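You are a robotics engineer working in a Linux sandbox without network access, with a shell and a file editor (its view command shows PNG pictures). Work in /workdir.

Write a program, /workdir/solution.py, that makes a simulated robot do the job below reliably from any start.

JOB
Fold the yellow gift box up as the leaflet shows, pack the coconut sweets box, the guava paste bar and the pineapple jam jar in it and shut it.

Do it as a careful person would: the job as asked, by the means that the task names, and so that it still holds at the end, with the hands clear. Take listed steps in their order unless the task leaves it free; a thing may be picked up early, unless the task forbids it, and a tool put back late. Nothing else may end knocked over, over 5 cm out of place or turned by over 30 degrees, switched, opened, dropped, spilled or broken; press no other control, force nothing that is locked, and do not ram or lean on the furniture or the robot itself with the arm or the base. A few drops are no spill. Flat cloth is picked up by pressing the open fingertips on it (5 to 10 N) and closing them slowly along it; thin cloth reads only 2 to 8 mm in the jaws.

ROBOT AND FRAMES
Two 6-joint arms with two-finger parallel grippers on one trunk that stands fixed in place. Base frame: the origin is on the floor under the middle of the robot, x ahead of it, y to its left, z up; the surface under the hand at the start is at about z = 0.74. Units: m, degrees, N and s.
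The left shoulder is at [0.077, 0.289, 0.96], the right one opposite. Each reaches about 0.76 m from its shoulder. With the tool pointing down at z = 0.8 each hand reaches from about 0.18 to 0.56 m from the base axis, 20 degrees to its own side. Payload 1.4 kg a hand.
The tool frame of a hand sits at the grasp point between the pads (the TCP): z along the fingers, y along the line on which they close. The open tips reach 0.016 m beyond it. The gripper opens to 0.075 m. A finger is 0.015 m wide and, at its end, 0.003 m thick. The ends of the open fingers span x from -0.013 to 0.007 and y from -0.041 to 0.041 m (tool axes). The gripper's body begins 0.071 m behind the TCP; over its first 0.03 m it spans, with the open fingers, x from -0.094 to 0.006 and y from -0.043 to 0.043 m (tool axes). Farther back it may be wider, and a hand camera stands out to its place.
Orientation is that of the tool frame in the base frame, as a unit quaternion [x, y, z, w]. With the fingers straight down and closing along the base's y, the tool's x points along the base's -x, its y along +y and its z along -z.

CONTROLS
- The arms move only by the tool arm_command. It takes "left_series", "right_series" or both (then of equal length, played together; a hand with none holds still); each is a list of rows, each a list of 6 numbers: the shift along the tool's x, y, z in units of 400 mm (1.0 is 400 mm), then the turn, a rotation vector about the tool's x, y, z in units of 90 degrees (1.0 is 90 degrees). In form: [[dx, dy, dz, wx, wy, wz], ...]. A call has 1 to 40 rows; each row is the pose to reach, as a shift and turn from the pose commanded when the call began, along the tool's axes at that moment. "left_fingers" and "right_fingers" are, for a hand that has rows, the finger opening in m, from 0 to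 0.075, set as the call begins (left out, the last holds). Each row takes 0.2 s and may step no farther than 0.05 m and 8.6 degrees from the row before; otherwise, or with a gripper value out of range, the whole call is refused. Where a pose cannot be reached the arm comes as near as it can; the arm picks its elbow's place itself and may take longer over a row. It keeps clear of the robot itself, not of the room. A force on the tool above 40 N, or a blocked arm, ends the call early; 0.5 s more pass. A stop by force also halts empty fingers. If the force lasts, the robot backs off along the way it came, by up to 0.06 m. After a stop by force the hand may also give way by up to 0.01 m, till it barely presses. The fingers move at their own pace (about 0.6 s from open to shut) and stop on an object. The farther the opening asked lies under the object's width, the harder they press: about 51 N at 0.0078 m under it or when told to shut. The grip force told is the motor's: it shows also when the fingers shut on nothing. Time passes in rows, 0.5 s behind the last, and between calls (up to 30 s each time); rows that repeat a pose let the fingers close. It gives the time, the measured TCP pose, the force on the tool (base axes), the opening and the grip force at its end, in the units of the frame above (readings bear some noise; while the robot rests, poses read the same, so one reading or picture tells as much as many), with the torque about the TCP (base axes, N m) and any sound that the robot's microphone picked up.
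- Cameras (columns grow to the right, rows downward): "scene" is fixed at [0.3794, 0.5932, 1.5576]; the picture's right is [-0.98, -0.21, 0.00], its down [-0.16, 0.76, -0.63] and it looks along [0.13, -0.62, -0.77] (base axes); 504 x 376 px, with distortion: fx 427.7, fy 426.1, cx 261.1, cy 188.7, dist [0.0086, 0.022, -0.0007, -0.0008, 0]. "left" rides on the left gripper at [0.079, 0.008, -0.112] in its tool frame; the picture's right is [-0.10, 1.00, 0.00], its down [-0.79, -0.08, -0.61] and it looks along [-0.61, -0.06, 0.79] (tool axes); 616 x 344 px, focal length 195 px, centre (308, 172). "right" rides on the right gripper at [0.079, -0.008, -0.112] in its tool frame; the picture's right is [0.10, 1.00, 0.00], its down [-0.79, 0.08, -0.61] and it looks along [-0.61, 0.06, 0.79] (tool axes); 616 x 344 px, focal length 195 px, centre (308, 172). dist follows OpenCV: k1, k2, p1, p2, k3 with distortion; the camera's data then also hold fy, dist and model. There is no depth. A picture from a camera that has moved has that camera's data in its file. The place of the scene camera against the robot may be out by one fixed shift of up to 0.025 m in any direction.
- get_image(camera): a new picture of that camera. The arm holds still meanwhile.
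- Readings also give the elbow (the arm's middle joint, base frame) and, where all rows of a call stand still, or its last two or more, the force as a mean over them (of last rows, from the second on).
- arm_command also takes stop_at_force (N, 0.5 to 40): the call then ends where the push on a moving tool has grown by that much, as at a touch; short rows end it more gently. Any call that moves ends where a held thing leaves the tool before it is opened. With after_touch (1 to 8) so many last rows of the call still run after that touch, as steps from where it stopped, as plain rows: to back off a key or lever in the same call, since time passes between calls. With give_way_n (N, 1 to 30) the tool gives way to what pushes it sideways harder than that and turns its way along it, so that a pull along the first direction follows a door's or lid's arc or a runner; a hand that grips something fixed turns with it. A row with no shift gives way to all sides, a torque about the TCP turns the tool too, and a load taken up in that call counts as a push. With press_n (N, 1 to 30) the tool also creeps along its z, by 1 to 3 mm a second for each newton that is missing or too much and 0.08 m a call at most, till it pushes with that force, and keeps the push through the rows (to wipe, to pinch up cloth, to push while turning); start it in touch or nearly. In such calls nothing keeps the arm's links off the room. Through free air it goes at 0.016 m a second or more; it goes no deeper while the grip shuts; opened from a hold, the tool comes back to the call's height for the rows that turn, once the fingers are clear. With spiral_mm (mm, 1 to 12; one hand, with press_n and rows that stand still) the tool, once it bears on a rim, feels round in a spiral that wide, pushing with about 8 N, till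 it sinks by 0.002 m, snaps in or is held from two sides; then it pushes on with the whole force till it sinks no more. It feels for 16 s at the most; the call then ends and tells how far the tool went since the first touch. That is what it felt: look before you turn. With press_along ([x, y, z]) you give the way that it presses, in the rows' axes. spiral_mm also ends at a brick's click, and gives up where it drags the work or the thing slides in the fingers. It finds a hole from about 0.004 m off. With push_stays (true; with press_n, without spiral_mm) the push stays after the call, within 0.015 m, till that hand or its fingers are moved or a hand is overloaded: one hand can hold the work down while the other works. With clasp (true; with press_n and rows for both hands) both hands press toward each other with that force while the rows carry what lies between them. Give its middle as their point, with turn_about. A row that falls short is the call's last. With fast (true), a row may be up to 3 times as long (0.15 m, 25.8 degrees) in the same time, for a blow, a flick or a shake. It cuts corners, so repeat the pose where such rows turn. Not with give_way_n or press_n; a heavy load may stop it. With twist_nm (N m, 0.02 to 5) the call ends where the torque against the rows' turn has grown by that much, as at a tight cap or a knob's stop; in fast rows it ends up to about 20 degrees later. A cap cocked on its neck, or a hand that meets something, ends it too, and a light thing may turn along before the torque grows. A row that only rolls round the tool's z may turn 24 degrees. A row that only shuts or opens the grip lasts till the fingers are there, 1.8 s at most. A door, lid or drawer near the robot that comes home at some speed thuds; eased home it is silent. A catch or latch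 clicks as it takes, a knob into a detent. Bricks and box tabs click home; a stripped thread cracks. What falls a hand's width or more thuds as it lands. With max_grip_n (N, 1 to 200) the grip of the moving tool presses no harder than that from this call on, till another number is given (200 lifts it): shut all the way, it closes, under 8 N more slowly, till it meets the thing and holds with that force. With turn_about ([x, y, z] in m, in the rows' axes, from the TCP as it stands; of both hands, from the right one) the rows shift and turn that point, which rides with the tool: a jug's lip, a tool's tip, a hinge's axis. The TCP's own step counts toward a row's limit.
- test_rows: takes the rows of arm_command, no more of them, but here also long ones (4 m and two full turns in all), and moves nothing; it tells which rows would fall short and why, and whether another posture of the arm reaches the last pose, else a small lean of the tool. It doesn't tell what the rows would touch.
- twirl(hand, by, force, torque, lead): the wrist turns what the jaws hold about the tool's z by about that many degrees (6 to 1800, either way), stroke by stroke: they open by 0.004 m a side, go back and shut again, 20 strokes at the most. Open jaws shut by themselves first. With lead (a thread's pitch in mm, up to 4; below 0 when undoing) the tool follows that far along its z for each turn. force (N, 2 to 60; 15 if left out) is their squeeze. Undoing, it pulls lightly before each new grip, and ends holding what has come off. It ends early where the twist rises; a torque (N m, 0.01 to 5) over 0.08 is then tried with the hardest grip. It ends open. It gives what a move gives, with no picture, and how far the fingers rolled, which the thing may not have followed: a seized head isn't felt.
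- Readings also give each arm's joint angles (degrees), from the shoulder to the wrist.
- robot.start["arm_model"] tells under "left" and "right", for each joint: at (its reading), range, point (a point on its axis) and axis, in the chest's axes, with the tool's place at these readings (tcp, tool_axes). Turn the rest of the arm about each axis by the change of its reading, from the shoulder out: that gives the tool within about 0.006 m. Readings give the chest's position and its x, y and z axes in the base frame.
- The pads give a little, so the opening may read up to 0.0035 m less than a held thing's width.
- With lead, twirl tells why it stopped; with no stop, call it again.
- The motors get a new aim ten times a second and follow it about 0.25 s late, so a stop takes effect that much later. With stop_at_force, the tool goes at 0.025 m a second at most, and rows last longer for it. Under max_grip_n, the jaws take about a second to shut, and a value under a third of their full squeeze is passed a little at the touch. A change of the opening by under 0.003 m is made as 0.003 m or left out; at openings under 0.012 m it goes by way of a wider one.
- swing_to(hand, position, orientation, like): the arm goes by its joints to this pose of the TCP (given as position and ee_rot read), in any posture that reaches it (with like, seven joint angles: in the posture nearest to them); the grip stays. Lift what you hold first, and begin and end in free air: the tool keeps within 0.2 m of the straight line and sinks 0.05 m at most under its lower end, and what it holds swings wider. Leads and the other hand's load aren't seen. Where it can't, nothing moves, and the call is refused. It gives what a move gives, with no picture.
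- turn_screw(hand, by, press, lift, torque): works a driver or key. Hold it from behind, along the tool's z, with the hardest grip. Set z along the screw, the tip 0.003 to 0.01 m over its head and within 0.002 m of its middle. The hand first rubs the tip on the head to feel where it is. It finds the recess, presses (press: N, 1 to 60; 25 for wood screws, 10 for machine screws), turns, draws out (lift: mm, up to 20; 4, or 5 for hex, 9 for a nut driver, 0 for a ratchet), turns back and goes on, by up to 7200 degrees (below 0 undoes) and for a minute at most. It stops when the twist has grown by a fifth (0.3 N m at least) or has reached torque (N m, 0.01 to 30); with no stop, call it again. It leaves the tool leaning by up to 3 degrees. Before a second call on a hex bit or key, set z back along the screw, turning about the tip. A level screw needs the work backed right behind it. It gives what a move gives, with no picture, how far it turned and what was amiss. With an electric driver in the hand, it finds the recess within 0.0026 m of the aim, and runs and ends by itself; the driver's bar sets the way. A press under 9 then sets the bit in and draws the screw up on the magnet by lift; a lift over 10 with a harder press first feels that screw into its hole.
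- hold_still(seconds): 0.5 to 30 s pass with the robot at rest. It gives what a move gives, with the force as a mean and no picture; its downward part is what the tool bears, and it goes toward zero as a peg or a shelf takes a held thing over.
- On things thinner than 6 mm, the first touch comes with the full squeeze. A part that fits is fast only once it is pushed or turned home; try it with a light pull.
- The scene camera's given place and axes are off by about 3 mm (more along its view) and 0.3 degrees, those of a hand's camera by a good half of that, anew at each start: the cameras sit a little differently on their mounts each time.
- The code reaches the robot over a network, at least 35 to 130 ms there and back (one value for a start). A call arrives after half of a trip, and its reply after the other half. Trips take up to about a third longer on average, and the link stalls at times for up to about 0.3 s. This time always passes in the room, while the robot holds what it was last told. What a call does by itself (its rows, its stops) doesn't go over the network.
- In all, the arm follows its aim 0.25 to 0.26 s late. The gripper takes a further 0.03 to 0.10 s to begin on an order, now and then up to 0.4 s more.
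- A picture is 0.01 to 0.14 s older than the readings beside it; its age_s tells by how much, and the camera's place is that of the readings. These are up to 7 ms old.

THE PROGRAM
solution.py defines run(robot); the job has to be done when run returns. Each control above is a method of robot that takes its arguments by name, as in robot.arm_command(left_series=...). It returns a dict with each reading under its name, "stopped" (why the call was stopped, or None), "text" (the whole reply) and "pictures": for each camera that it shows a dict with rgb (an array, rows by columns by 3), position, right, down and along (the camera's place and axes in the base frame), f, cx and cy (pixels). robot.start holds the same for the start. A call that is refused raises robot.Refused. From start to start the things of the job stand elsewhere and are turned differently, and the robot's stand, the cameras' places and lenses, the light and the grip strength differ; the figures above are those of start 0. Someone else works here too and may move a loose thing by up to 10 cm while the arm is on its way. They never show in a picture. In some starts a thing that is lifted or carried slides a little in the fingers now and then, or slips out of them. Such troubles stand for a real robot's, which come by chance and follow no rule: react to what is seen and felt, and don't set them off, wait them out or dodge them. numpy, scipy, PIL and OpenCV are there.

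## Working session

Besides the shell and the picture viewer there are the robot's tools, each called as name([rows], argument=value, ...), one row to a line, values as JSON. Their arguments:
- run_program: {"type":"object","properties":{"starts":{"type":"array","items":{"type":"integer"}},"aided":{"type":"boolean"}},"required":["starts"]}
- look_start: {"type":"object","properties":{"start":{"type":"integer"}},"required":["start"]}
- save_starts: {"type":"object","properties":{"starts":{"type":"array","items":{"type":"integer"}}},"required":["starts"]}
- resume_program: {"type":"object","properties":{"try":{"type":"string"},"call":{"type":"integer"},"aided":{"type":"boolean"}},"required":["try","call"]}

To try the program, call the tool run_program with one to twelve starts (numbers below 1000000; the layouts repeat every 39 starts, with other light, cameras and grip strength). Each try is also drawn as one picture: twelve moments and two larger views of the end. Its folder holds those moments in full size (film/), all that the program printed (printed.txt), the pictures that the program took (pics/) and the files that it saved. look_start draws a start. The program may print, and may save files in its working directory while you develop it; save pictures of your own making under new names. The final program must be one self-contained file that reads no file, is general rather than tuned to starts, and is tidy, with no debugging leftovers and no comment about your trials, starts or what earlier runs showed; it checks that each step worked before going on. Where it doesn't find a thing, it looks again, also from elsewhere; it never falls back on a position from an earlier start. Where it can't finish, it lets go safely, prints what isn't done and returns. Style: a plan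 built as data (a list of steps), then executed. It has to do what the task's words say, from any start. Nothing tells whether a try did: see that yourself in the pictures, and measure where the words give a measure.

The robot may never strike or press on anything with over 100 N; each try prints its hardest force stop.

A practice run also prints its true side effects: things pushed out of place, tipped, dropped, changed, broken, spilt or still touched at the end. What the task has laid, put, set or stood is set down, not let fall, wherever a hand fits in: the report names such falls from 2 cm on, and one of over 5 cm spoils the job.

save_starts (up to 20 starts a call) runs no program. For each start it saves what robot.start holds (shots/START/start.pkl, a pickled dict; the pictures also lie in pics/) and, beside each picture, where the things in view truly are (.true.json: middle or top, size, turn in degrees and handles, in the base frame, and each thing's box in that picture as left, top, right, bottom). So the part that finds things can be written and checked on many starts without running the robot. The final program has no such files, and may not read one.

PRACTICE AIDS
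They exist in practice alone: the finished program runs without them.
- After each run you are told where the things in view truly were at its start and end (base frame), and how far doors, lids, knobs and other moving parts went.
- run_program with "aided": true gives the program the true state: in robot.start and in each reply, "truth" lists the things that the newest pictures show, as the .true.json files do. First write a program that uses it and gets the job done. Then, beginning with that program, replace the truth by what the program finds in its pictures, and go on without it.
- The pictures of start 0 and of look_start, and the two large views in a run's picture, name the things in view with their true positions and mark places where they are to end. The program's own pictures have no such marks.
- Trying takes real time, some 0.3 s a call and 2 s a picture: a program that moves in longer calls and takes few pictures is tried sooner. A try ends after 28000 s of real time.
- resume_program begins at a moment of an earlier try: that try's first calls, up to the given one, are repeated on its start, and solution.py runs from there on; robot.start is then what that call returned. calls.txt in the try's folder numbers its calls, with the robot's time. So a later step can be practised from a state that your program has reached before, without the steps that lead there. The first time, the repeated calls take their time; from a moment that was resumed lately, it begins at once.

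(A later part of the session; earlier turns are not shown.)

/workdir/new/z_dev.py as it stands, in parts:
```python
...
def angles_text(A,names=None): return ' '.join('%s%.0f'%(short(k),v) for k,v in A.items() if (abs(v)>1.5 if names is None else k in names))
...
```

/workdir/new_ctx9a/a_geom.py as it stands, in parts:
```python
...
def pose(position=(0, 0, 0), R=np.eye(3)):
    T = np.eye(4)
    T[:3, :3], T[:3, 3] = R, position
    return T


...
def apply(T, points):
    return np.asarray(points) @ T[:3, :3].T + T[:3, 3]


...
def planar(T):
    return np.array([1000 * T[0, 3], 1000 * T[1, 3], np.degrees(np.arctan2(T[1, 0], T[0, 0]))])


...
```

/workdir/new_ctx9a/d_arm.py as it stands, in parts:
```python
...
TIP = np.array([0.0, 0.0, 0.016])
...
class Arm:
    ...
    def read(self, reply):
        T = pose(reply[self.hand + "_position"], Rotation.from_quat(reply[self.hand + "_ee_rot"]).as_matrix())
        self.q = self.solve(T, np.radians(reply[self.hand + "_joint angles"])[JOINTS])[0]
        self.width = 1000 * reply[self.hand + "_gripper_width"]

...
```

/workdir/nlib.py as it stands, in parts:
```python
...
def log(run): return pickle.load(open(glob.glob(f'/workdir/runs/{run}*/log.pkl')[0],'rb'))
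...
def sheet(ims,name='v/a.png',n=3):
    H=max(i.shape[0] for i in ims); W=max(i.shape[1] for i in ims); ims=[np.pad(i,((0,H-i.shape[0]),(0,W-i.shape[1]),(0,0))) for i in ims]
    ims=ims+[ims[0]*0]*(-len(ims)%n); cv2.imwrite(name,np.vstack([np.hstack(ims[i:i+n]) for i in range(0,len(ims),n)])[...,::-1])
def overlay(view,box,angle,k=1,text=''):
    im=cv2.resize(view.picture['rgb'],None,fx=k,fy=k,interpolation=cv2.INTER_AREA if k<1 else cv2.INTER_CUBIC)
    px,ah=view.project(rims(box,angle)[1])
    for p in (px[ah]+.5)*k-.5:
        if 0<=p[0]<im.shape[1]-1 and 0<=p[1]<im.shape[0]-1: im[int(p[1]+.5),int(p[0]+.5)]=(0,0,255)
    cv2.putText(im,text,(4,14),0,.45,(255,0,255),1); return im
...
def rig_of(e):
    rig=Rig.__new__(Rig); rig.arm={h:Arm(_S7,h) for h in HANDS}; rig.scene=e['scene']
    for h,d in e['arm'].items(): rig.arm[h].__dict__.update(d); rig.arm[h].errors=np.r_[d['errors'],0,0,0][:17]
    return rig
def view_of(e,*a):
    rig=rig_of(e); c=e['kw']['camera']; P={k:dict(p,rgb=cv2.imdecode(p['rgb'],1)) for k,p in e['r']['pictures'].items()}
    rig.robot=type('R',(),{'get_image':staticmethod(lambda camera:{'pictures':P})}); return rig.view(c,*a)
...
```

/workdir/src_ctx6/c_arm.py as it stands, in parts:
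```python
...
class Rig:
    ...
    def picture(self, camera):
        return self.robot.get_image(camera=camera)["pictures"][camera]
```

run_program(starts=[200,201,202,203,204,205], aided=false)

```text
start 200: the program ran to its end; ended at 950 s after 617 calls; force stops 0; side effects: none; picture: runs/087_start200/film.png
truly, at the start (base frame, m): yellow gift box middle [0.481, 0.155, 0.741], turned -67.0 degrees; coconut sweets box middle [0.566, -0.196, 0.765], turned -74.0 degrees; yellow gift box inside top [0.485, 0.156, 0.743], turned -67.0 degrees; guava paste bar middle [0.483, -0.215, 0.762], turned -74.0 degrees; pineapple jam jar middle [0.403, -0.234, 0.769], turned -77.0 degrees; yellow gift box front wall middle [0.406, 0.123, 0.741], turned to 0.0 degrees (shut 90.0, open 0.0); sweets board middle [0.483, -0.215, 0.745], turned -77.0 degrees; yellow gift box left front ear middle [0.36, 0.234, 0.741], turned to -0.0 degrees (shut 90.0, open 0.0); yellow gift box right front ear middle [0.453, 0.013, 0.741], turned to -0.0 degrees (shut 90.0, open 0.0); yellow gift box left outer wall middle [0.433, 0.269, 0.741], turned to -0.0 degrees (shut 90.0, open 0.0); yellow gift box right outer wall middle [0.529, 0.04, 0.741], turned to -0.0 degrees (shut 90.0, open 0.0); yellow gift box left wall top middle [0.422, 0.296, 0.741], turned to 0.0 degrees (shut 90.0, open 0.0); yellow gift box right wall top middle [0.54, 0.014, 0.741], turned to 0.0 degrees (shut 90.0, open 0.0); yellow gift box left inner wall middle [0.411, 0.322, 0.741], turned to 0.0 degrees (shut 90.0, open 0.0); yellow gift box back wall middle [0.557, 0.186, 0.741], turned to -0.0 degrees (shut 90.0, open 0.0); yellow gift box right inner wall middle [0.551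, -0.012, 0.741], turned to 0.0 degrees (shut 90.0, open 0.0)
truly, at the end (base frame, m): yellow gift box left wall top middle [0.358, 0.191, 0.793], turned to 82.2 degrees (shut 90.0, open 0.0); yellow gift box left outer wall middle [0.356, 0.193, 0.767], turned to 89.5 degrees (shut 90.0, open 0.0); yellow gift box left inner wall middle [0.361, 0.188, 0.768], turned to 97.0 degrees (shut 90.0, open 0.0); sweets board middle [0.483, -0.215, 0.745], turned -77.0 degrees; yellow gift box lid middle [0.425, 0.123, 0.79], turned to 91.0 degrees (shut 90.0, open 0.0); yellow gift box back wall middle [0.465, 0.162, 0.767], turned to 91.3 degrees (shut 90.0, open 0.0); yellow gift box tuck flap middle [0.386, 0.085, 0.766], turned to 89.1 degrees (shut 90.0, open 0.0); yellow gift box front wall middle [0.384, 0.083, 0.767], turned to 89.2 degrees (shut 90.0, open 0.0); yellow gift box right wall top middle [0.491, 0.054, 0.793], turned to 80.4 degrees (shut 90.0, open 0.0); yellow gift box right outer wall middle [0.493, 0.052, 0.767], turned to 89.5 degrees (shut 90.0, open 0.0); yellow gift box right inner wall middle [0.488, 0.057, 0.769], turned to 98.7 degrees (shut 90.0, open 0.0)
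truly, parts that move: yellow gift box front wall turns from 90 (shut) to 0 (open) degrees: 0 at the start, 0 to 95.2 on the way, 89.2 at the end; yellow gift box left front ear turns from 90 (shut) to 0 (open) degrees: -0 at the start, -0 to 160.6 on the way, 89.5 at the end; yellow gift box right front ear turns from 90 (shut) to 0 (open) degrees: -0 at the start, -0 to 155 on the way, 89.5 at the end; yellow gift box left outer wall turns from 90 (shut) to 0 (open) degrees: -0 at the start, -0 to 90.5 on the way, 89.5 at the end; yellow gift box right outer wall turns from 90 (shut) to 0 (open) degrees: -0 at the start, -0.5 to 90.5 on the way, 89.5 at the end; yellow gift box left wall top turns from 90 (shut) to 0 (open) degrees: 0 at the start, 0 to 98.7 on the way, 82.2 at the end; yellow gift box right wall top turns from 90 (shut) to 0 (open) degrees: 0 at the start, 0 to 98.5 on the way, 80.4 at the end; yellow gift box left inner wall turns from 90 (shut) to 0 (open) degrees: 0 at the start, 0 to 109.7 on the way, 97 at the end
pack the coconut sweets box: the move was stopped: stopped in row 4 (right hand): the held thing left the tool; the commanded pose is now the measured one
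13 FAIL n398 t602  
END 617 949.5 lid est 99.4

start 201: the program ran to its end; ended at 1023 s after 638 calls; force stops 0; side effects: none; picture: runs/087_start201/film.png
truly, at the start (base frame, m): yellow gift box middle [0.48, 0.069, 0.741], turned -105.0 degrees; coconut sweets box middle [0.566, -0.212, 0.765], turned -77.0 degrees; yellow gift box inside top [0.484, 0.068, 0.743], turned -105.0 degrees; guava paste bar middle [0.483, -0.228, 0.762], turned -77.0 degrees; pineapple jam jar middle [0.402, -0.243, 0.769], turned -80.0 degrees; yellow gift box right front ear middle [0.371, -0.025, 0.741], turned to -0.0 degrees (shut 90.0, open 0.0); yellow gift box front wall middle [0.402, 0.09, 0.741], turned to 0.0 degrees (shut 90.0, open 0.0); yellow gift box right inner wall middle [0.432, -0.106, 0.741], turned to 0.0 degrees (shut 90.0, open 0.0); sweets board middle [0.483, -0.228, 0.745], turned -80.0 degrees; yellow gift box right wall top middle [0.44, -0.079, 0.741], turned to 0.0 degrees (shut 90.0, open 0.0); yellow gift box right outer wall middle [0.447, -0.051, 0.741], turned to -0.0 degrees (shut 90.0, open 0.0); yellow gift box left front ear middle [0.434, 0.205, 0.741], turned to -0.0 degrees (shut 90.0, open 0.0); yellow gift box right back ear middle [0.526, -0.068, 0.741], turned to 0.0 degrees (shut 90.0, open 0.0); yellow gift box left outer wall middle [0.513, 0.188, 0.741], turned to -0.0 degrees (shut 90.0, open 0.0); yellow gift box back wall middle [0.56, 0.047, 0.741], turned to -0.0 degrees (shut 90.0, open 0.0); yellow gift box left wall top middle [0.521, 0.216, 0.741], turned to 0.0 degrees (shut 90.0, open 0.0)
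truly, at the end (base frame, m): yellow gift box middle [0.375, 0.149, 0.741], turned -58.0 degrees; coconut sweets box middle [0.347, 0.194, 0.758], turned -147.0 degrees; yellow gift box inside top [0.378, 0.151, 0.743], turned -58.0 degrees; guava paste bar middle [0.375, 0.157, 0.755], turned -151.0 degrees; pineapple jam jar middle [0.408, 0.113, 0.762], turned -108.0 degrees; yellow gift box left lid wing middle [0.351, 0.244, 0.844], turned to 70.6 degrees (shut 90.0, open 0.0); yellow gift box left wall top middle [0.325, 0.23, 0.792], turned to 93.9 degrees (shut 90.0, open 0.0); yellow gift box left outer wall middle [0.324, 0.233, 0.767], turned to 89.5 degrees (shut 90.0, open 0.0); yellow gift box tuck flap middle [0.387, 0.156, 0.895], turned to 90.8 degrees (shut 90.0, open 0.0); yellow gift box left inner wall middle [0.327, 0.227, 0.767], turned to 85.2 degrees (shut 90.0, open 0.0); yellow gift box lid middle [0.415, 0.173, 0.846], turned to 12.2 degrees (shut 90.0, open 0.0); sweets board middle [0.483, -0.228, 0.745], turned -80.0 degrees; yellow gift box back wall middle [0.424, 0.179, 0.767], turned to 89.1 degrees (shut 90.0, open 0.0); yellow gift box front wall middle [0.327, 0.119, 0.767], turned to 89.8 degrees (shut 90.0, open 0.0); yellow gift box right lid wing middle [0.445, 0.089, 0.844], turned to 87.7 degrees (shut 90.0, open 0.0); yellow gift box right wall top middle [0.425, 0.068, 0.793], turned to 82.9 degrees (shut 90.0, open 0.0)
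truly, parts that move: yellow gift box right front ear turns from 90 (shut) to 0 (open) degrees: -0 at the start, -0 to 154.6 on the way, 89.5 at the end; yellow gift box front wall turns from 90 (shut) to 0 (open) degrees: 0 at the start, 0 to 96.7 on the way, 89.8 at the end; yellow gift box right inner wall turns from 90 (shut) to 0 (open) degrees: 0 at the start, 0 to 109.8 on the way, 96.3 at the end; yellow gift box right wall top turns from 90 (shut) to 0 (open) degrees: 0 at the start, 0 to 98.6 on the way, 82.9 at the end; yellow gift box right outer wall turns from 90 (shut) to 0 (open) degrees: -0 at the start, -0.8 to 90.5 on the way, 89.5 at the end; yellow gift box left front ear turns from 90 (shut) to 0 (open) degrees: -0 at the start, -0 to 160.3 on the way, 89.5 at the end; yellow gift box right back ear turns from 90 (shut) to 0 (open) degrees: 0 at the start, -33.9 to 151.7 on the way, 89.5 at the end; yellow gift box left outer wall turns from 90 (shut) to 0 (open) degrees: -0 at the start, -0 to 90.5 on the way, 89.5 at the end
shut the lid: the lid crease stands at only 13 degrees
20 FAIL n614 t995  
shut the lid: the move was stopped: out of reach
20 FAIL n626 t1009  
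shut the lid: the move was stopped: out of reach
20 FAIL n638 t1022

start 202: the program ran to its end; ended at 921 s after 607 calls; force stops 0; side effects: none; picture: runs/087_start202/film.png
truly, at the start (base frame, m): yellow gift box middle [0.481, 0.098, 0.741], turned -84.0 degrees; coconut sweets box middle [0.59, -0.188, 0.765], turned -86.0 degrees; yellow gift box inside top [0.485, 0.099, 0.743], turned -84.0 degrees; guava paste bar middle [0.505, -0.188, 0.762], turned -86.0 degrees; pineapple jam jar middle [0.423, -0.189, 0.769], turned -89.0 degrees; sweets board middle [0.505, -0.188, 0.745], turned -89.0 degrees; yellow gift box right front ear middle [0.412, -0.029, 0.741], turned to -0.0 degrees (shut 90.0, open 0.0); yellow gift box right inner wall middle [0.498, -0.082, 0.741], turned to 0.0 degrees (shut 90.0, open 0.0); yellow gift box right wall top middle [0.496, -0.054, 0.741], turned to 0.0 degrees (shut 90.0, open 0.0); yellow gift box front wall middle [0.399, 0.09, 0.741], turned to 0.0 degrees (shut 90.0, open 0.0); yellow gift box right outer wall middle [0.493, -0.025, 0.741], turned to -0.0 degrees (shut 90.0, open 0.0); yellow gift box left front ear middle [0.389, 0.209, 0.741], turned to -0.0 degrees (shut 90.0, open 0.0); yellow gift box right back ear middle [0.573, -0.013, 0.741], turned to 0.0 degrees (shut 90.0, open 0.0); yellow gift box left outer wall middle [0.469, 0.222, 0.741], turned to -0.0 degrees (shut 90.0, open 0.0); yellow gift box left wall top middle [0.466, 0.25, 0.741], turned to 0.0 degrees (shut 90.0, open 0.0); yellow gift box left inner wall middle [0.463, 0.278, 0.741], turned to 0.0 degrees (shut 90.0, open 0.0)
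truly, at the end (base frame, m): yellow gift box left wall top middle [0.351, 0.195, 0.793], turned to 81.4 degrees (shut 90.0, open 0.0); yellow gift box left outer wall middle [0.348, 0.197, 0.767], turned to 89.5 degrees (shut 90.0, open 0.0); yellow gift box left inner wall middle [0.353, 0.192, 0.768], turned to 97.7 degrees (shut 90.0, open 0.0); sweets board middle [0.505, -0.188, 0.745], turned -89.0 degrees; yellow gift box lid middle [0.418, 0.127, 0.79], turned to 91.0 degrees (shut 90.0, open 0.0); yellow gift box front wall middle [0.377, 0.087, 0.767], turned to 89.2 degrees (shut 90.0, open 0.0); yellow gift box right wall top middle [0.484, 0.059, 0.793], turned to 80.4 degrees (shut 90.0, open 0.0); yellow gift box right outer wall middle [0.486, 0.056, 0.767], turned to 89.5 degrees (shut 90.0, open 0.0); yellow gift box right inner wall middle [0.481, 0.061, 0.769], turned to 98.7 degrees (shut 90.0, open 0.0)
truly, parts that move: yellow gift box right front ear turns from 90 (shut) to 0 (open) degrees: -0 at the start, -0 to 157 on the way, 89.5 at the end; yellow gift box right inner wall turns from 90 (shut) to 0 (open) degrees: 0 at the start, 0 to 109.9 on the way, 98.7 at the end; yellow gift box right wall top turns from 90 (shut) to 0 (open) degrees: 0 at the start, 0 to 98.6 on the way, 80.4 at the end; yellow gift box front wall turns from 90 (shut) to 0 (open) degrees: 0 at the start, 0 to 94.6 on the way, 89.2 at the end; yellow gift box right outer wall turns from 90 (shut) to 0 (open) degrees: -0 at the start, -0.6 to 90.5 on the way, 89.5 at the end; yellow gift box left front ear turns from 90 (shut) to 0 (open) degrees: -0 at the start, -0 to 158 on the way, 89.5 at the end; yellow gift box right back ear turns from 90 (shut) to 0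 (open) degrees: 0 at the start, -33.1 to 151.8 on the way, 89.5 at the end; yellow gift box left outer wall turns from 90 (shut) to 0 (open) degrees: -0 at the start, -0 to 90.5 on the way, 89.5 at the end
END 607 920.9 lid est 87.4

start 203: the program ran to its end; ended at 922 s after 610 calls; force stops 0; side effects: none; picture: runs/087_start203/film.png
truly, at the start (base frame, m): yellow gift box middle [0.459, 0.046, 0.741], turned -62.0 degrees; coconut sweets box middle [0.563, -0.251, 0.765], turned -102.0 degrees; yellow gift box inside top [0.463, 0.048, 0.743], turned -62.0 degrees; guava paste bar middle [0.481, -0.229, 0.762], turned -102.0 degrees; pineapple jam jar middle [0.402, -0.207, 0.769], turned -105.0 degrees; yellow gift box left front ear middle [0.332, 0.114, 0.741], turned to -0.0 degrees (shut 90.0, open 0.0); yellow gift box front wall middle [0.387, 0.008, 0.741], turned to 0.0 degrees (shut 90.0, open 0.0); yellow gift box left outer wall middle [0.401, 0.156, 0.741], turned to -0.0 degrees (shut 90.0, open 0.0); yellow gift box left wall top middle [0.388, 0.181, 0.741], turned to 0.0 degrees (shut 90.0, open 0.0); yellow gift box left inner wall middle [0.375, 0.206, 0.741], turned to 0.0 degrees (shut 90.0, open 0.0); sweets board middle [0.481, -0.229, 0.745], turned -105.0 degrees; yellow gift box right front ear middle [0.443, -0.097, 0.741], turned to -0.0 degrees (shut 90.0, open 0.0); yellow gift box left back ear middle [0.475, 0.19, 0.741], turned to 0.0 degrees (shut 90.0, open 0.0); yellow gift box back wall middle [0.532, 0.084, 0.741], turned to -0.0 degrees (shut 90.0, open 0.0); yellow gift box right outer wall middle [0.517, -0.064, 0.741], turned to -0.0 degrees (shut 90.0, open 0.0); yellow gift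 box right inner wall middle [0.544, -0.114, 0.741], turned to 0.0 degrees (shut 90.0, open 0.0)
truly, at the end (base frame, m): yellow gift box left wall top middle [0.337, 0.194, 0.793], turned to 80.8 degrees (shut 90.0, open 0.0); yellow gift box left outer wall middle [0.334, 0.196, 0.767], turned to 89.5 degrees (shut 90.0, open 0.0); yellow gift box left inner wall middle [0.339, 0.191, 0.769], turned to 98.3 degrees (shut 90.0, open 0.0); yellow gift box left lid wing middle [0.342, 0.187, 0.772], turned to 89.7 degrees (shut 90.0, open 0.0); sweets board middle [0.481, -0.229, 0.745], turned -105.0 degrees; yellow gift box lid middle [0.404, 0.126, 0.79], turned to 90.7 degrees (shut 90.0, open 0.0); yellow gift box back wall middle [0.443, 0.165, 0.767], turned to 91.4 degrees (shut 90.0, open 0.0); yellow gift box tuck flap middle [0.366, 0.088, 0.766], turned to 90.7 degrees (shut 90.0, open 0.0); yellow gift box front wall middle [0.363, 0.086, 0.767], turned to 89.2 degrees (shut 90.0, open 0.0); yellow gift box right wall top middle [0.471, 0.058, 0.793], turned to 81.0 degrees (shut 90.0, open 0.0); yellow gift box right outer wall middle [0.473, 0.056, 0.767], turned to 89.5 degrees (shut 90.0, open 0.0); yellow gift box right lid wing middle [0.465, 0.063, 0.772], turned to 88.8 degrees (shut 90.0, open 0.0); yellow gift box right inner wall middle [0.468, 0.061, 0.769], turned to 98.1 degrees (shut 90.0, open 0.0)
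truly, parts that move: yellow gift box left front ear turns from 90 (shut) to 0 (open) degrees: -0 at the start, -0 to 158.8 on the way, 89.5 at the end; yellow gift box front wall turns from 90 (shut) to 0 (open) degrees: 0 at the start, 0 to 96.1 on the way, 89.2 at the end; yellow gift box left outer wall turns from 90 (shut) to 0 (open) degrees: -0 at the start, -0 to 90.5 on the way, 89.5 at the end; yellow gift box left wall top turns from 90 (shut) to 0 (open) degrees: 0 at the start, 0 to 97.8 on the way, 80.8 at the end; yellow gift box left inner wall turns from 90 (shut) to 0 (open) degrees: 0 at the start, 0 to 111.6 on the way, 98.3 at the end; yellow gift box right front ear turns from 90 (shut) to 0 (open) degrees: -0 at the start, -0 to 154.5 on the way, 89.5 at the end; yellow gift box left back ear turns from 90 (shut) to 0 (open) degrees: 0 at the start, -24.1 to 151.5 on the way, 89.5 at the end; yellow gift box back wall turns from 90 (shut) to 0 (open) degrees: -0 at the start, -0.1 to 146.3 on the way, 91.4 at the end
END 610 922.2 lid est 98.3

start 204: the program ran to its end; ended at 953 s after 624 calls; force stops 0; side effects: none; picture: runs/087_start204/film.png
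truly, at the start (base frame, m): yellow gift box middle [0.483, 0.131, 0.741], turned -88.0 degrees; coconut sweets box middle [0.582, -0.184, 0.765], turned -68.0 degrees; yellow gift box inside top [0.487, 0.131, 0.743], turned -88.0 degrees; guava paste bar middle [0.502, -0.211, 0.762], turned -68.0 degrees; pineapple jam jar middle [0.424, -0.237, 0.769], turned -71.0 degrees; yellow gift box front wall middle [0.401, 0.128, 0.741], turned to 0.0 degrees (shut 90.0, open 0.0); yellow gift box left front ear middle [0.398, 0.248, 0.741], turned to -0.0 degrees (shut 90.0, open 0.0); yellow gift box right front ear middle [0.406, 0.009, 0.741], turned to -0.0 degrees (shut 90.0, open 0.0); yellow gift box left outer wall middle [0.479, 0.255, 0.741], turned to -0.0 degrees (shut 90.0, open 0.0); yellow gift box right outer wall middle [0.486, 0.007, 0.741], turned to -0.0 degrees (shut 90.0, open 0.0); sweets board middle [0.502, -0.211, 0.745], turned -71.0 degrees; yellow gift box left wall top middle [0.478, 0.284, 0.741], turned to 0.0 degrees (shut 90.0, open 0.0); yellow gift box right wall top middle [0.487, -0.022, 0.741], turned to 0.0 degrees (shut 90.0, open 0.0); yellow gift box left inner wall middle [0.477, 0.312, 0.741], turned to 0.0 degrees (shut 90.0, open 0.0); yellow gift box right inner wall middle [0.488, -0.05, 0.741], turned to 0.0 degrees (shut 90.0, open 0.0); yellow gift box back wall middle [0.565, 0.133, 0.741], turned to -0.0 degrees (shut 90.0, open 0.0)
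truly, at the end (base frame, m): yellow gift box left wall top middle [0.347, 0.196, 0.793], turned to 87.9 degrees (shut 90.0, open 0.0); yellow gift box left outer wall middle [0.345, 0.198, 0.767], turned to 89.4 degrees (shut 90.0, open 0.0); yellow gift box left lid wing middle [0.352, 0.19, 0.772], turned to 88.7 degrees (shut 90.0, open 0.0); yellow gift box left inner wall middle [0.35, 0.193, 0.768], turned to 91.3 degrees (shut 90.0, open 0.0); sweets board middle [0.502, -0.211, 0.745], turned -71.0 degrees; yellow gift box lid middle [0.414, 0.128, 0.79], turned to 91.1 degrees (shut 90.0, open 0.0); yellow gift box back wall middle [0.454, 0.167, 0.767], turned to 91.3 degrees (shut 90.0, open 0.0); yellow gift box front wall middle [0.373, 0.088, 0.767], turned to 89.2 degrees (shut 90.0, open 0.0); yellow gift box right wall top middle [0.481, 0.06, 0.793], turned to 80.6 degrees (shut 90.0, open 0.0); yellow gift box right outer wall middle [0.483, 0.058, 0.767], turned to 89.5 degrees (shut 90.0, open 0.0); yellow gift box right inner wall middle [0.478, 0.063, 0.769], turned to 98.5 degrees (shut 90.0, open 0.0)
truly, parts that move: yellow gift box front wall turns from 90 (shut) to 0 (open) degrees: 0 at the start, 0 to 94.5 on the way, 89.2 at the end; yellow gift box left front ear turns from 90 (shut) to 0 (open) degrees: -0 at the start, -0 to 159.9 on the way, 89.5 at the end; yellow gift box right front ear turns from 90 (shut) to 0 (open) degrees: -0 at the start, -0 to 153.6 on the way, 89.5 at the end; yellow gift box left outer wall turns from 90 (shut) to 0 (open) degrees: -0 at the start, -0 to 90.6 on the way, 89.4 at the end; yellow gift box right outer wall turns from 90 (shut) to 0 (open) degrees: -0 at the start, -0.7 to 90.5 on the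 way, 89.5 at the end; yellow gift box left wall top turns from 90 (shut) to 0 (open) degrees: 0 at the start, 0 to 97.5 on the way, 87.9 at the end; yellow gift box right wall top turns from 90 (shut) to 0 (open) degrees: 0 at the start, 0 to 99 on the way, 80.6 at the end; yellow gift box left inner wall turns from 90 (shut) to 0 (open) degrees: 0 at the start, 0 to 111.2 on the way, 91.3 at the end
END 624 952.9 lid est 99.9

start 205: the program ran to its end; ended at 967 s after 613 calls; force stops 0; side effects: none; picture: runs/087_start205/film.png
truly, at the start (base frame, m): yellow gift box middle [0.411, 0.068, 0.741], turned -86.0 degrees; coconut sweets box middle [0.607, -0.214, 0.765], turned -85.0 degrees; yellow gift box inside top [0.415, 0.068, 0.743], turned -86.0 degrees; guava paste bar middle [0.522, -0.217, 0.762], turned -85.0 degrees; pineapple jam jar middle [0.44, -0.219, 0.769], turned -88.0 degrees; yellow gift box front wall middle [0.329, 0.062, 0.741], turned to 0.0 degrees (shut 90.0, open 0.0); yellow gift box left front ear middle [0.322, 0.181, 0.741], turned to -0.0 degrees (shut 90.0, open 0.0); yellow gift box left outer wall middle [0.402, 0.192, 0.741], turned to -0.0 degrees (shut 90.0, open 0.0); yellow gift box left wall top middle [0.4, 0.22, 0.741], turned to 0.0 degrees (shut 90.0, open 0.0); yellow gift box right front ear middle [0.339, -0.057, 0.741], turned to -0.0 degrees (shut 90.0, open 0.0); yellow gift box left inner wall middle [0.398, 0.249, 0.741], turned to 0.0 degrees (shut 90.0, open 0.0); yellow gift box back wall middle [0.493, 0.074, 0.741], turned to -0.0 degrees (shut 90.0, open 0.0); yellow gift box right outer wall middle [0.419, -0.056, 0.741], turned to -0.0 degrees (shut 90.0, open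 0.0); yellow gift box left back ear middle [0.483, 0.193, 0.741], turned to 0.0 degrees (shut 90.0, open 0.0); yellow gift box right inner wall middle [0.423, -0.113, 0.741], turned to 0.0 degrees (shut 90.0, open 0.0); yellow gift box right wall top middle [0.421, -0.085, 0.741], turned to 0.0 degrees (shut 90.0, open 0.0)
truly, at the end (base frame, m): yellow gift box left wall top middle [0.336, 0.195, 0.793], turned to 82.2 degrees (shut 90.0, open 0.0); yellow gift box left outer wall middle [0.333, 0.197, 0.767], turned to 89.5 degrees (shut 90.0, open 0.0); yellow gift box left inner wall middle [0.338, 0.192, 0.768], turned to 97.0 degrees (shut 90.0, open 0.0); sweets board middle [0.522, -0.217, 0.745], turned -88.0 degrees; yellow gift box lid middle [0.403, 0.127, 0.79], turned to 91.1 degrees (shut 90.0, open 0.0); yellow gift box back wall middle [0.442, 0.166, 0.767], turned to 91.3 degrees (shut 90.0, open 0.0); yellow gift box front wall middle [0.362, 0.087, 0.767], turned to 89.1 degrees (shut 90.0, open 0.0); yellow gift box right wall top middle [0.469, 0.059, 0.793], turned to 81.8 degrees (shut 90.0, open 0.0); yellow gift box right outer wall middle [0.472, 0.057, 0.767], turned to 89.5 degrees (shut 90.0, open 0.0); yellow gift box right inner wall middle [0.467, 0.062, 0.768], turned to 97.3 degrees (shut 90.0, open 0.0)
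truly, parts that move: yellow gift box front wall turns from 90 (shut) to 0 (open) degrees: 0 at the start, 0 to 94.8 on the way, 89.1 at the end; yellow gift box left front ear turns from 90 (shut) to 0 (open) degrees: -0 at the start, -0 to 160.7 on the way, 89.5 at the end; yellow gift box left outer wall turns from 90 (shut) to 0 (open) degrees: -0 at the start, -0 to 90.5 on the way, 89.5 at the end; yellow gift box left wall top turns from 90 (shut) to 0 (open) degrees: 0 at the start, 0 to 99.2 on the way, 82.2 at the end; yellow gift box right front ear turns from 90 (shut) to 0 (open) degrees: -0 at the start, -0 to 159.8 on the way, 89.5 at the end; yellow gift box left inner wall turns from 90 (shut) to 0 (open) degrees: 0 at the start, 0 to 109.4 on the way, 97 at the end; yellow gift box back wall turns from 90 (shut) to 0 (open) degrees: -0 at the start, -0 to 148.8 on the way, 91.3 at the end; yellow gift box right outer wall turns from 90 (shut) to 0 (open) degrees: -0 at the start, -0.7 to 90.5 on the way, 89.5 at the end
pack the pineapple jam jar: the pineapple jam jar is no longer in its place
15 FAIL n440 t688  
END 613 967.0 lid est 89.0
```

```bash
cd /workdir; cat runs/087_start201/detail.txt; cat lk.py; cat tg.py; cat nlib.py; ls runs/087_start201 runs/087_start201/film
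```

```text
0 ok n41 t73  
1 ok n85 t140  
2 ok n108 t171  
3 ok n159 t272  
4 ok n176 t299  
5 ok n204 t342  
6 ok n220 t366  
7 ok n252 t417  
8 ok n268 t442  
9 ok n283 t463  
10 ok n318 t518  
11 ok n348 t561  
12 ok n385 t610  
   search 397 coco 0.67 None
   fit 400 coco 0.89 None
   search 418 coco 0.86 None
13 ok n418 t664  
   search 421 guav 0.71 None
   fit 424 guav 0.69 None
   search 442 guav 0.67 None
14 ok n442 t705  
   search 445 pine 0.75 None
   fit 448 pine 0.77 None
   search 466 pine 0.54 None
15 ok n466 t744  
16 ok n482 t768  
17 ok n506 t807  
18 ok n534 t858  
19 ok n566 t922  
  ! 587 stopped in row 3 (left hand): the held thing left  [('shut_lid', 1351)]
  ! 589 stopped in row 3 (left hand): the held thing left  [('shut_lid', 1351)]
  ! 605 stopped in row 5 (left hand): the held thing left  [('shut_lid', 1357)]
20 FAIL n614 t995  
  ! 619 reach [('prepare', 1413)]
  ! 621 reach [('withdraw', 804)]
20 FAIL n626 t1009  
  ! 631 reach [('prepare', 1413)]
  ! 633 reach [('withdraw', 804)]
20 FAIL n638 t1022  
"""python3 lk.py RUN n [changed,..]: replay the look that ends at call n; estimate in blue, truth in red"""
from nlib import *
L={e['n']:e for e in log(sys.argv[1])}; ims=[]
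for n in map(int,sys.argv[2].split(',')):
    E=[L[k] for k in (n-2,n-1,n)]; e=E[0]; V=[view_of(x) for x in E]; A=dict(e['angle']); B=None; TA={}
    for k in range(n-12,n+1):
        if k in L: b,a=truth_of(L[k]); B=B if b is None else b; TA.update(a)
    J=Dev.__new__(Dev); J.rig=rig_of(e); it=iter(V); J.rig.view=lambda c:next(it); J.box=e['box']; J.angle=A; J.loose=set(e['loose']); J.grip=e['grip'] and Grip(*e['grip'])
    try: Job.look(J,*(sys.argv[3].split(',') if len(sys.argv)>3 else ()))
    except Trouble as t: print(t)
    print(n,(planar(J.box)-planar(e.get('gauge',np.eye(4))@B)).round(1),' '.join('%s %.0f>%.0f/%.0f'%(short(k),e['angle'][k],J.angle[k],TA.get(k,-99)) for k in sorted(J.loose)))
    for v in V:
        im=v.picture['rgb'].copy(); k=~v.other&~v.card; im[k]=im[k]//2+(0,40,0); v.picture=dict(v.picture,rgb=im); ims.append(overlay(v,J.box,J.angle))
sheet(ims)
"""goods trace: python3 tg.py RUN lo hi"""
from nlib import *
L=log(sys.argv[1]); lo,hi=map(int,sys.argv[2:4]); last={}
for e in L:
    if lo<=e['n']<=hi and e['name']!='get_image' and e['where'] and e['where'][-1][0]!='prepare':
        rig=rig_of(e); a=rig.arm['right']; a.read(e['r']); p=apply(inv(e['gauge'])@a.pose(),TIP)*1000
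        g={t['name'][:4]:(*np.round(np.array(t['centre'])*1000).astype(int).tolist(),int(t['yaw']),t.get('tilt')) for t in e['r']['truth'] if t['name'] in('coconut sweets box','guava paste bar','pineapple jam jar')}
        ch={k:v for k,v in g.items() if last.get(k)!=v}; last.update(g)
        print(e['n'],'%s:%d'%e['where'][-1],'(%d,%d,%d)'%tuple(p.round()),'w%.1f f%.0f'%(a.width,e['r']['right_grip_force']),*['%s%s'%kv for kv in ch.items()],(e['r']['stopped'] or '')[11:60])
"""offline helpers for the new sources"""
import glob,sys,os,json,pickle,time
for _f in sorted(glob.glob('/workdir/new/*.py')): exec(compile(open(_f).read(),_f,'exec'))
np.set_printoptions(precision=2, suppress=True, linewidth=200)
def start(s): return pickle.load(open(f'/workdir/shots/{s}/start.pkl','rb'))
def log(run): return pickle.load(open(glob.glob(f'/workdir/runs/{run}*/log.pkl')[0],'rb'))
def things(s,cam='scene'): return json.load(open(glob.glob(f'/workdir/shots/{s}/pics/*{cam}.true.json')[0]))['things']
def sheet(ims,name='v/a.png',n=3):
    H=max(i.shape[0] for i in ims); W=max(i.shape[1] for i in ims); ims=[np.pad(i,((0,H-i.shape[0]),(0,W-i.shape[1]),(0,0))) for i in ims]
    ims=ims+[ims[0]*0]*(-len(ims)%n); cv2.imwrite(name,np.vstack([np.hstack(ims[i:i+n]) for i in range(0,len(ims),n)])[...,::-1])
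def overlay(view,box,angle,k=1,text=''):
    im=cv2.resize(view.picture['rgb'],None,fx=k,fy=k,interpolation=cv2.INTER_AREA if k<1 else cv2.INTER_CUBIC)
    px,ah=view.project(rims(box,angle)[1])
    for p in (px[ah]+.5)*k-.5:
        if 0<=p[0]<im.shape[1]-1 and 0<=p[1]<im.shape[0]-1: im[int(p[1]+.5),int(p[0]+.5)]=(0,0,255)
    cv2.putText(im,text,(4,14),0,.45,(255,0,255),1); return im
_S7=start(7)
def rig_of(e):
    rig=Rig.__new__(Rig); rig.arm={h:Arm(_S7,h) for h in HANDS}; rig.scene=e['scene']
    for h,d in e['arm'].items(): rig.arm[h].__dict__.update(d); rig.arm[h].errors=np.r_[d['errors'],0,0,0][:17]
    return rig
def view_of(e,*a):
    rig=rig_of(e); c=e['kw']['camera']; P={k:dict(p,rgb=cv2.imdecode(p['rgb'],1)) for k,p in e['r']['pictures'].items()}
    rig.robot=type('R',(),{'get_image':staticmethod(lambda camera:{'pictures':P})}); return rig.view(c,*a)
def truth_of(e): return true_box(e['r']['truth']),true_angles(e['r']['truth'])
runs/087_start201:
calls.txt
detail.txt
film
film.png
log.pkl
marks.pkl
pics
printed.txt
solution.py

runs/087_start201/film:
00_0s.png
01_98s.png
02_273s.png
03_399s.png
04_562s.png
05_651s.png
06_745s.png
07_827s.png
08_923s.png
09_996s.png
10_1010s.png
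11_1023s.png
```

View /workdir/runs/087_start201/film.png

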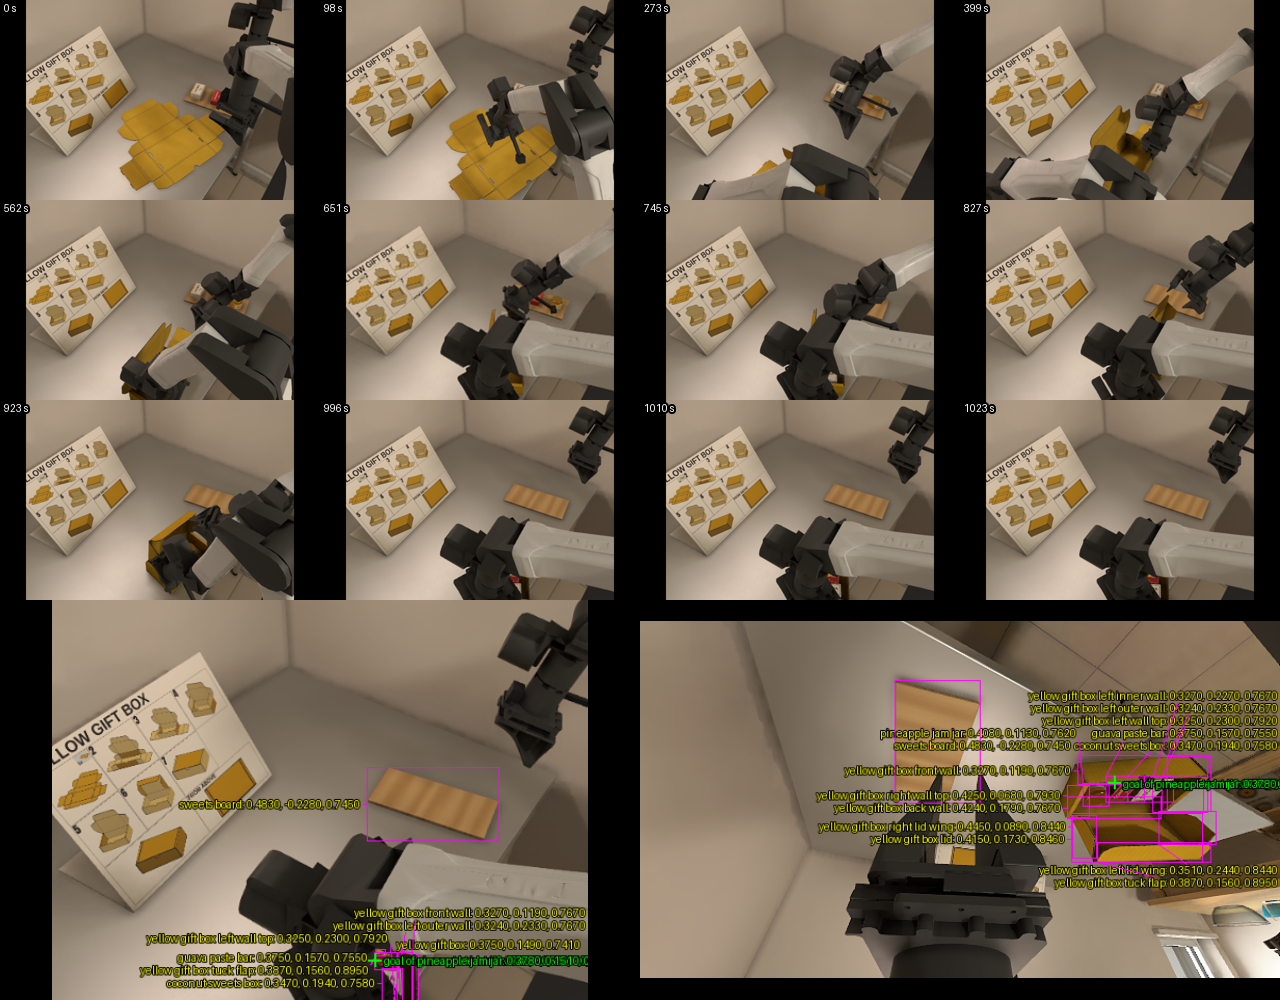

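```bash
cd /workdir; cat > ul.py <<'E'
"""unaided trace: python3 ul.py RUN lo hi hand"""
from nlib import *
L=log(sys.argv[1]); lo,hi=map(int,sys.argv[2:4]); h=sys.argv[4]
for e in L:
    if lo<=e['n']<=hi:
        w='%s:%d'%e['where'][-1] if e['where'] else ''
        if e['name']=='get_image':
            if e['kw']['camera']=='left': print(e['n'],w,'look; box',planar(e['box']).round(),angles_text(e['angle'],['lid','tuck','left wing','right wing']))
            continue
        rig=rig_of(e); a=rig.arm[h]; a.read(e['r']); B=inv(e['box']); p=apply(B@a.pose(),TIP)*1000; g=apply(B@a.goal,TIP)*1000
        print(e['n'],e['name'][:5],w,'tip',p.round().astype(int),'goal',g.round().astype(int),'w%.1f/%s f%.0f'%(a.width,'%.0f'%(1000*e['kw'][h+'_fingers']) if h+'_fingers' in e['kw'] else '-',e['r'][h+'_grip_force']),(e['r']['stopped'] or '')[11:60])
E
python3 ul.py 087_start201 562 638 left; echo; python3 ul.py 087_start202 552 590 left | grep shut_lid; sed -n 619p runs/087_start201/calls.txt | cut -c1-600; python3 - <<'E'
from nlib import *
L={e['n']:e for e in log('087_start201')}
print(L[619]['r']['text'][:900])
E
```

```text
562 arm_c fold_tuck:1306 tip [-15  95  31] goal [-13  95  34] w9.0/- f36 
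563 arm_c fold_tuck:1307 tip [-15  95  31] goal [-13  95  34] w9.0/- f37 
564 fold_tuck:1309 look; box [432. 120.  -9.] lid3 tuck52 Lw100 Rw93
567 arm_c prepare:1413 tip [-14  95  31] goal [-12  95  34] w9.0/- f36 
568 arm_c prepare:1413 tip [-99  44  33] goal [-101   48   34] w9.0/- f36 
569 prepare:1413 look; box [415. 125.  45.] lid5 tuck51 Lw100 Rw93
572 arm_c prepare:1413 tip [-17  95  32] goal [-12  98  34] w9.0/- f36 
573 arm_c prepare:1415 tip [-15  96  34] goal [-12  98  34] w9.0/- f36 
574 arm_c prepare:1415 tip [-14  99  33] goal [-12  98  34] w29.8/30 f0 
575 arm_c prepare:1415 tip [-12  94 102] goal [-12  95 100] w29.8/- f0 
576 arm_c prepare:1415 tip [ 68 241 196] goal [ 70 242 195] w29.8/- f0 
577 arm_c shut_lid:1340 tip [ 67  11 208] goal [ 69  10 210] w43.8/44 f0 
578 shut_lid:1340 look; box [416. 121.  43.] lid6 tuck48 Lw100 Rw93
581 arm_c shut_lid:1342 tip [ 49  11 178] goal [ 49  10 179] w43.8/- f0 
582 arm_c shut_lid:1347 tip [ 41  12 166] goal [ 42  10 169] w43.8/- f0 
583 arm_c shut_lid:1347 tip [ 33  12 157] goal [ 32  10 158] w44.2/- f1 
584 arm_c shut_lid:1347 tip [ 28  13 148] goal [ 28  10 148] w44.2/- f2 
585 arm_c shut_lid:1347 tip [ 28  13 139] goal [ 30  10 140] w44.2/- f2 
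586 arm_c shut_lid:1351 tip [ 16  13 137] goal [ 23  10 138] w32.3/33 f2 
587 arm_c shut_lid:1351 tip [ 11  12 134] goal [ 25  10 135] w27.8/28 f3 row 3 (left hand): the held thing left the tool; 
588 swing shut_lid:1351 tip [ 10  12 134] goal [ 25  10 135] w27.8/- f3 
589 arm_c shut_lid:1351 tip [ 19  13 133] goal [ 25  10 135] w27.5/28 f3 row 3 (left hand): the held thing left the tool; 
590 swing shut_lid:1351 tip [ 18  13 133] goal [ 25  10 135] w27.8/- f3 
591 arm_c shut_lid:1351 tip [ 22  13 133] goal [ 25  10 135] w27.5/28 f1 
592 arm_c shut_lid:1351 tip [ 24  13 129] goal [ 28  10 133] w20.2/22 f3 
593 arm_c shut_lid:1351 tip [ 12  12 119] goal [  7  10 122] w20.5/22 f3 
594 arm_c shut_lid:1351 tip [  5  13 115] goal [ -9  10 107] w20.8/22 f5 
595 arm_c shut_lid:1351 tip [  2  12 117] goal [-21  10  88] w21.1/22 f7 
596 arm_c shut_lid:1351 tip [ -6   7 120] goal [-26  10  71] w24.3/22 f22 
597 arm_c shut_lid:1355 tip [ -6   7 112] goal [-31  10  67] w26.2/26 f8 
598 arm_c shut_lid:1355 tip [-10   8  98] goal [-36  10  68] w33.3/32 f5 
599 arm_c shut_lid:1355 tip [-9  5 96] goal [-42  10  69] w43.5/41 f11 
600 arm_c shut_lid:1355 tip [-31   4  82] goal [-49  10  70] w52.8/53 f2 
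601 arm_c shut_lid:1355 tip [-27   5  76] goal [-52  10  63] w53.4/55 f5 
602 arm_c shut_lid:1355 tip [-27   3  77] goal [-53  10  55] w56.3/55 f0 
603 arm_c shut_lid:1355 tip [-27   4  76] goal [-53  10  55] w56.3/55 f1 
604 hold_ shut_lid:1356 tip [-27   4  76] goal [-53  10  55] w55.7/- f8 
605 arm_c shut_lid:1357 tip [-51   7 125] goal [-53  10 125] w55.4/- f0 row 5 (left hand): the held thing left the tool; 
606 swing shut_lid:1357 tip [-51   8 125] goal [-53  10 125] w55.4/- f0 
607 arm_c shut_lid:1357 tip [-52  11 123] goal [-53  10 125] w55.4/- f0 
608 arm_c shut_lid:1359 tip [ 63 241 197] goal [ 63 237 195] w55.4/- f0 
609 shut_lid:1360 look; box [415. 128.  43.] lid89 tuck90 Lw100 Rw93
612 look:1494 look; box [375. 149.  33.] lid13 tuck87 Lw100 Rw93
615 arm_c prepare:1413 tip [-15  97  97] goal [-12  95 100] w31.4/30 f0 
616 prepare:1413 look; box [375. 150.  33.] lid13 tuck86 Lw100 Rw93
619 arm_c prepare:1413 tip [-16  98  96] goal [-12  98  70] w31.4/- f0 
620 swing prepare:1413 tip [-16  98  96] goal [-12  98  70] w31.4/- f0 
621 arm_c withdraw:804 tip [-15  99  96] goal [-16  98  96] w43.2/43 f0 
622 swing withdraw:804 tip [-16  99  96] goal [-16  98  96] w43.2/- f0 
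623 arm_c withdraw:807 tip [ 42 206 193] goal [ 42 207 195] w43.2/- f0 
624 look:1494 look; box [375. 148.  33.] lid13 tuck85 Lw100 Rw93
627 arm_c prepare:1413 tip [-14  97  96] goal [-12  95 100] w30.1/30 f0 
628 prepare:1413 look; box [374. 151.  32.] lid12 tuck88 Lw100 Rw93
631 arm_c prepare:1413 tip [-15  98  96] goal [-12  98  70] w30.1/- f0 
632 swing prepare:1413 tip [-15  98  96] goal [-12  98  70] w30.1/- f0 
633 arm_c withdraw:804 tip [-14  99  96] goal [-15  98  96] w42.2/42 f0 
634 swing withdraw:804 tip [-14  99  96] goal [-15  98  96] w42.2/- f0 
635 arm_c withdraw:807 tip [ 39 205 191] goal [ 41 205 195] w42.2/- f0 
636 look:1494 look; box [375. 150.  32.] lid12 tuck88 Lw100 Rw93

568 arm_c shut_lid:1340 tip [ 76  11 207] goal [ 79  10 210] w43.9/44 f0 
569 shut_lid:1340 look; box [416. 124.  44.] lid0 tuck54 Lw72 Rw72
572 arm_c shut_lid:1342 tip [ 62  11 179] goal [ 61  10 181] w43.9/- f0 
573 arm_c shut_lid:1347 tip [ 54  13 169] goal [ 54  10 171] w43.9/- f0 
574 arm_c shut_lid:1347 tip [ 43  13 160] goal [ 43  10 162] w43.9/- f1 
575 arm_c shut_lid:1347 tip [ 38  14 150] goal [ 38  10 152] w44.2/- f1 
576 arm_c shut_lid:1347 tip [ 38  14 141] goal [ 39  10 144] w44.2/- f2 
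577 arm_c shut_lid:1351 tip [ 24  14 136] goal [ 23  10 138] w33.7/33 f1 
578 arm_c shut_lid:1351 tip [ 30  13 131] goal [ 25  10 136] w26.4/28 f2 
579 arm_c shut_lid:1351 tip [ 32  14 128] goal [ 28  10 133] w20.8/22 f2 
580 arm_c shut_lid:1351 tip [ 14  13 119] goal [  7  10 122] w20.8/22 f4 
581 arm_c shut_lid:1351 tip [ -1  13 109] goal [ -9  10 107] w21.1/22 f4 
582 arm_c shut_lid:1351 tip [-16  12  92] goal [-21  10  88] w21.1/22 f4 
583 arm_c shut_lid:1351 tip [-25  13  73] goal [-26  10  71] w21.1/22 f3 
584 arm_c shut_lid:1355 tip [-29  12  71] goal [-31  10  67] w24.1/26 f4 
585 arm_c shut_lid:1355 tip [-34  12  69] goal [-36  10  68] w32.7/32 f3 
586 arm_c shut_lid:1355 tip [-39  12  70] goal [-42  10  69] w42.2/41 f1 
587 arm_c shut_lid:1355 tip [-42  11  71] goal [-49  10  70] w53.5/53 f1 
588 arm_c shut_lid:1355 tip [-45  11  61] goal [-52  10  63] w53.5/55 f0 
589 arm_c shut_lid:1355 tip [-47  12  50] goal [-53  10  55] w53.5/55 f0 
590 arm_c shut_lid:1355 tip [-46  12  51] goal [-53  10  55] w53.5/55 f0 
619 1002.5 s arm_command
t: 1002.5
left_position: [0.2991, 0.2138, 0.8478]
left_ee_rot: [-0.254, 0.89, 0.11, 0.362]
left_wrist_force: [-0.1, 0.5, 1.2]
left_ft_torque: [0.02, 0.04, -0.02]
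left_gripper_width: 0.0314
left_grip_force: 0.0
left_joint angles: [38.4, -6.0, 0.0, 147.6, 20.8, 131.5, 63.4]
left_elbow: [0.0538, 0.305, 1.2232]
left hand out of reach, approached as far as the arm can: row 1 (row 1: the arm would meet the robot's body; short by 0.015 m and 1.0 degrees)
right_position: [0.3237, -0.2325, 0.9446]
right_ee_rot: [-0.171, 0.977, 0.03, 0.128]
right_wrist_force: [0.1, 0.2, -0.3]
right_ft_torque: [0.02, 0.01, 0.0]
right_gripper_width: 0.0262
right_grip_force: 0.1
right_joint angles: [13.8, -3.8, 0.0, 115.6, 53.2, 87.6, -5.7]
right_elbow: [0.063, -0.2988, 1.2231]
left joints allow a turn about the tool's z of: [0.0, -50.0]
chest position: [-0.0001, -0.0001, 0.96]
chest axes: [[1.0, 0.0, 0.0], [0.0, 1.0
```

```bash
cd /workdir; cat > lu.py <<'E'
"""python3 lu.py RUN n1,n2: show the pictures of the looks that begin at calls n with the estimate made from them"""
from nlib import *
L={e['n']:e for e in log(sys.argv[1])}; ims=[]
for n in map(int,sys.argv[2].split(',')):
    after=L.get(n+3,L[n]); 
    for k in (n,n+1,n+2):
        v=view_of(L[k]); ims.append(overlay(v,after['box'],after['angle'],1,str(k)) if len(sys.argv)<4 else v.picture['rgb'])
sheet(ims)
E
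python3 lu.py 087_start201 578,609 raw; python3 - <<'E'
from nlib import *
L=log('087_start201')
for e in L:
    if 482<e['n']<568 and e['name']=='get_image' and e['kw']['camera']=='left': print(e['n'],e['where'][-1],planar(e['box']).round(),angles_text(e['angle'],['lid','tuck','left wing','right wing']))
E
```

```text
485 ('prepare', 1413) [400.  35.   0.] lid9 tuck0 Lw0 Rw0
494 ('fold_flap', 1042) [400.  35.   0.] lid9 tuck0 Lw0 Rw0
504 ('fold_flap', 1051) [398.  34.   0.] lid9 tuck0 Lw0 Rw88
513 ('prepare', 1413) [400.  34.   1.] lid9 tuck0 Lw0 Rw93
522 ('fold_flap', 1042) [401.  33.   0.] lid9 tuck0 Lw0 Rw93
532 ('fold_flap', 1051) [402.  35.   0.] lid9 tuck0 Lw88 Rw93
541 ('prepare', 1413) [404.  36.  -0.] lid9 tuck0 Lw100 Rw93
548 ('prepare', 1413) [430. 120. -10.] lid10 tuck0 Lw100 Rw93
553 ('fold_tuck', 1297) [432. 120.  -9.] lid10 tuck0 Lw100 Rw93
564 ('fold_tuck', 1309) [432. 120.  -9.] lid3 tuck52 Lw100 Rw93
```

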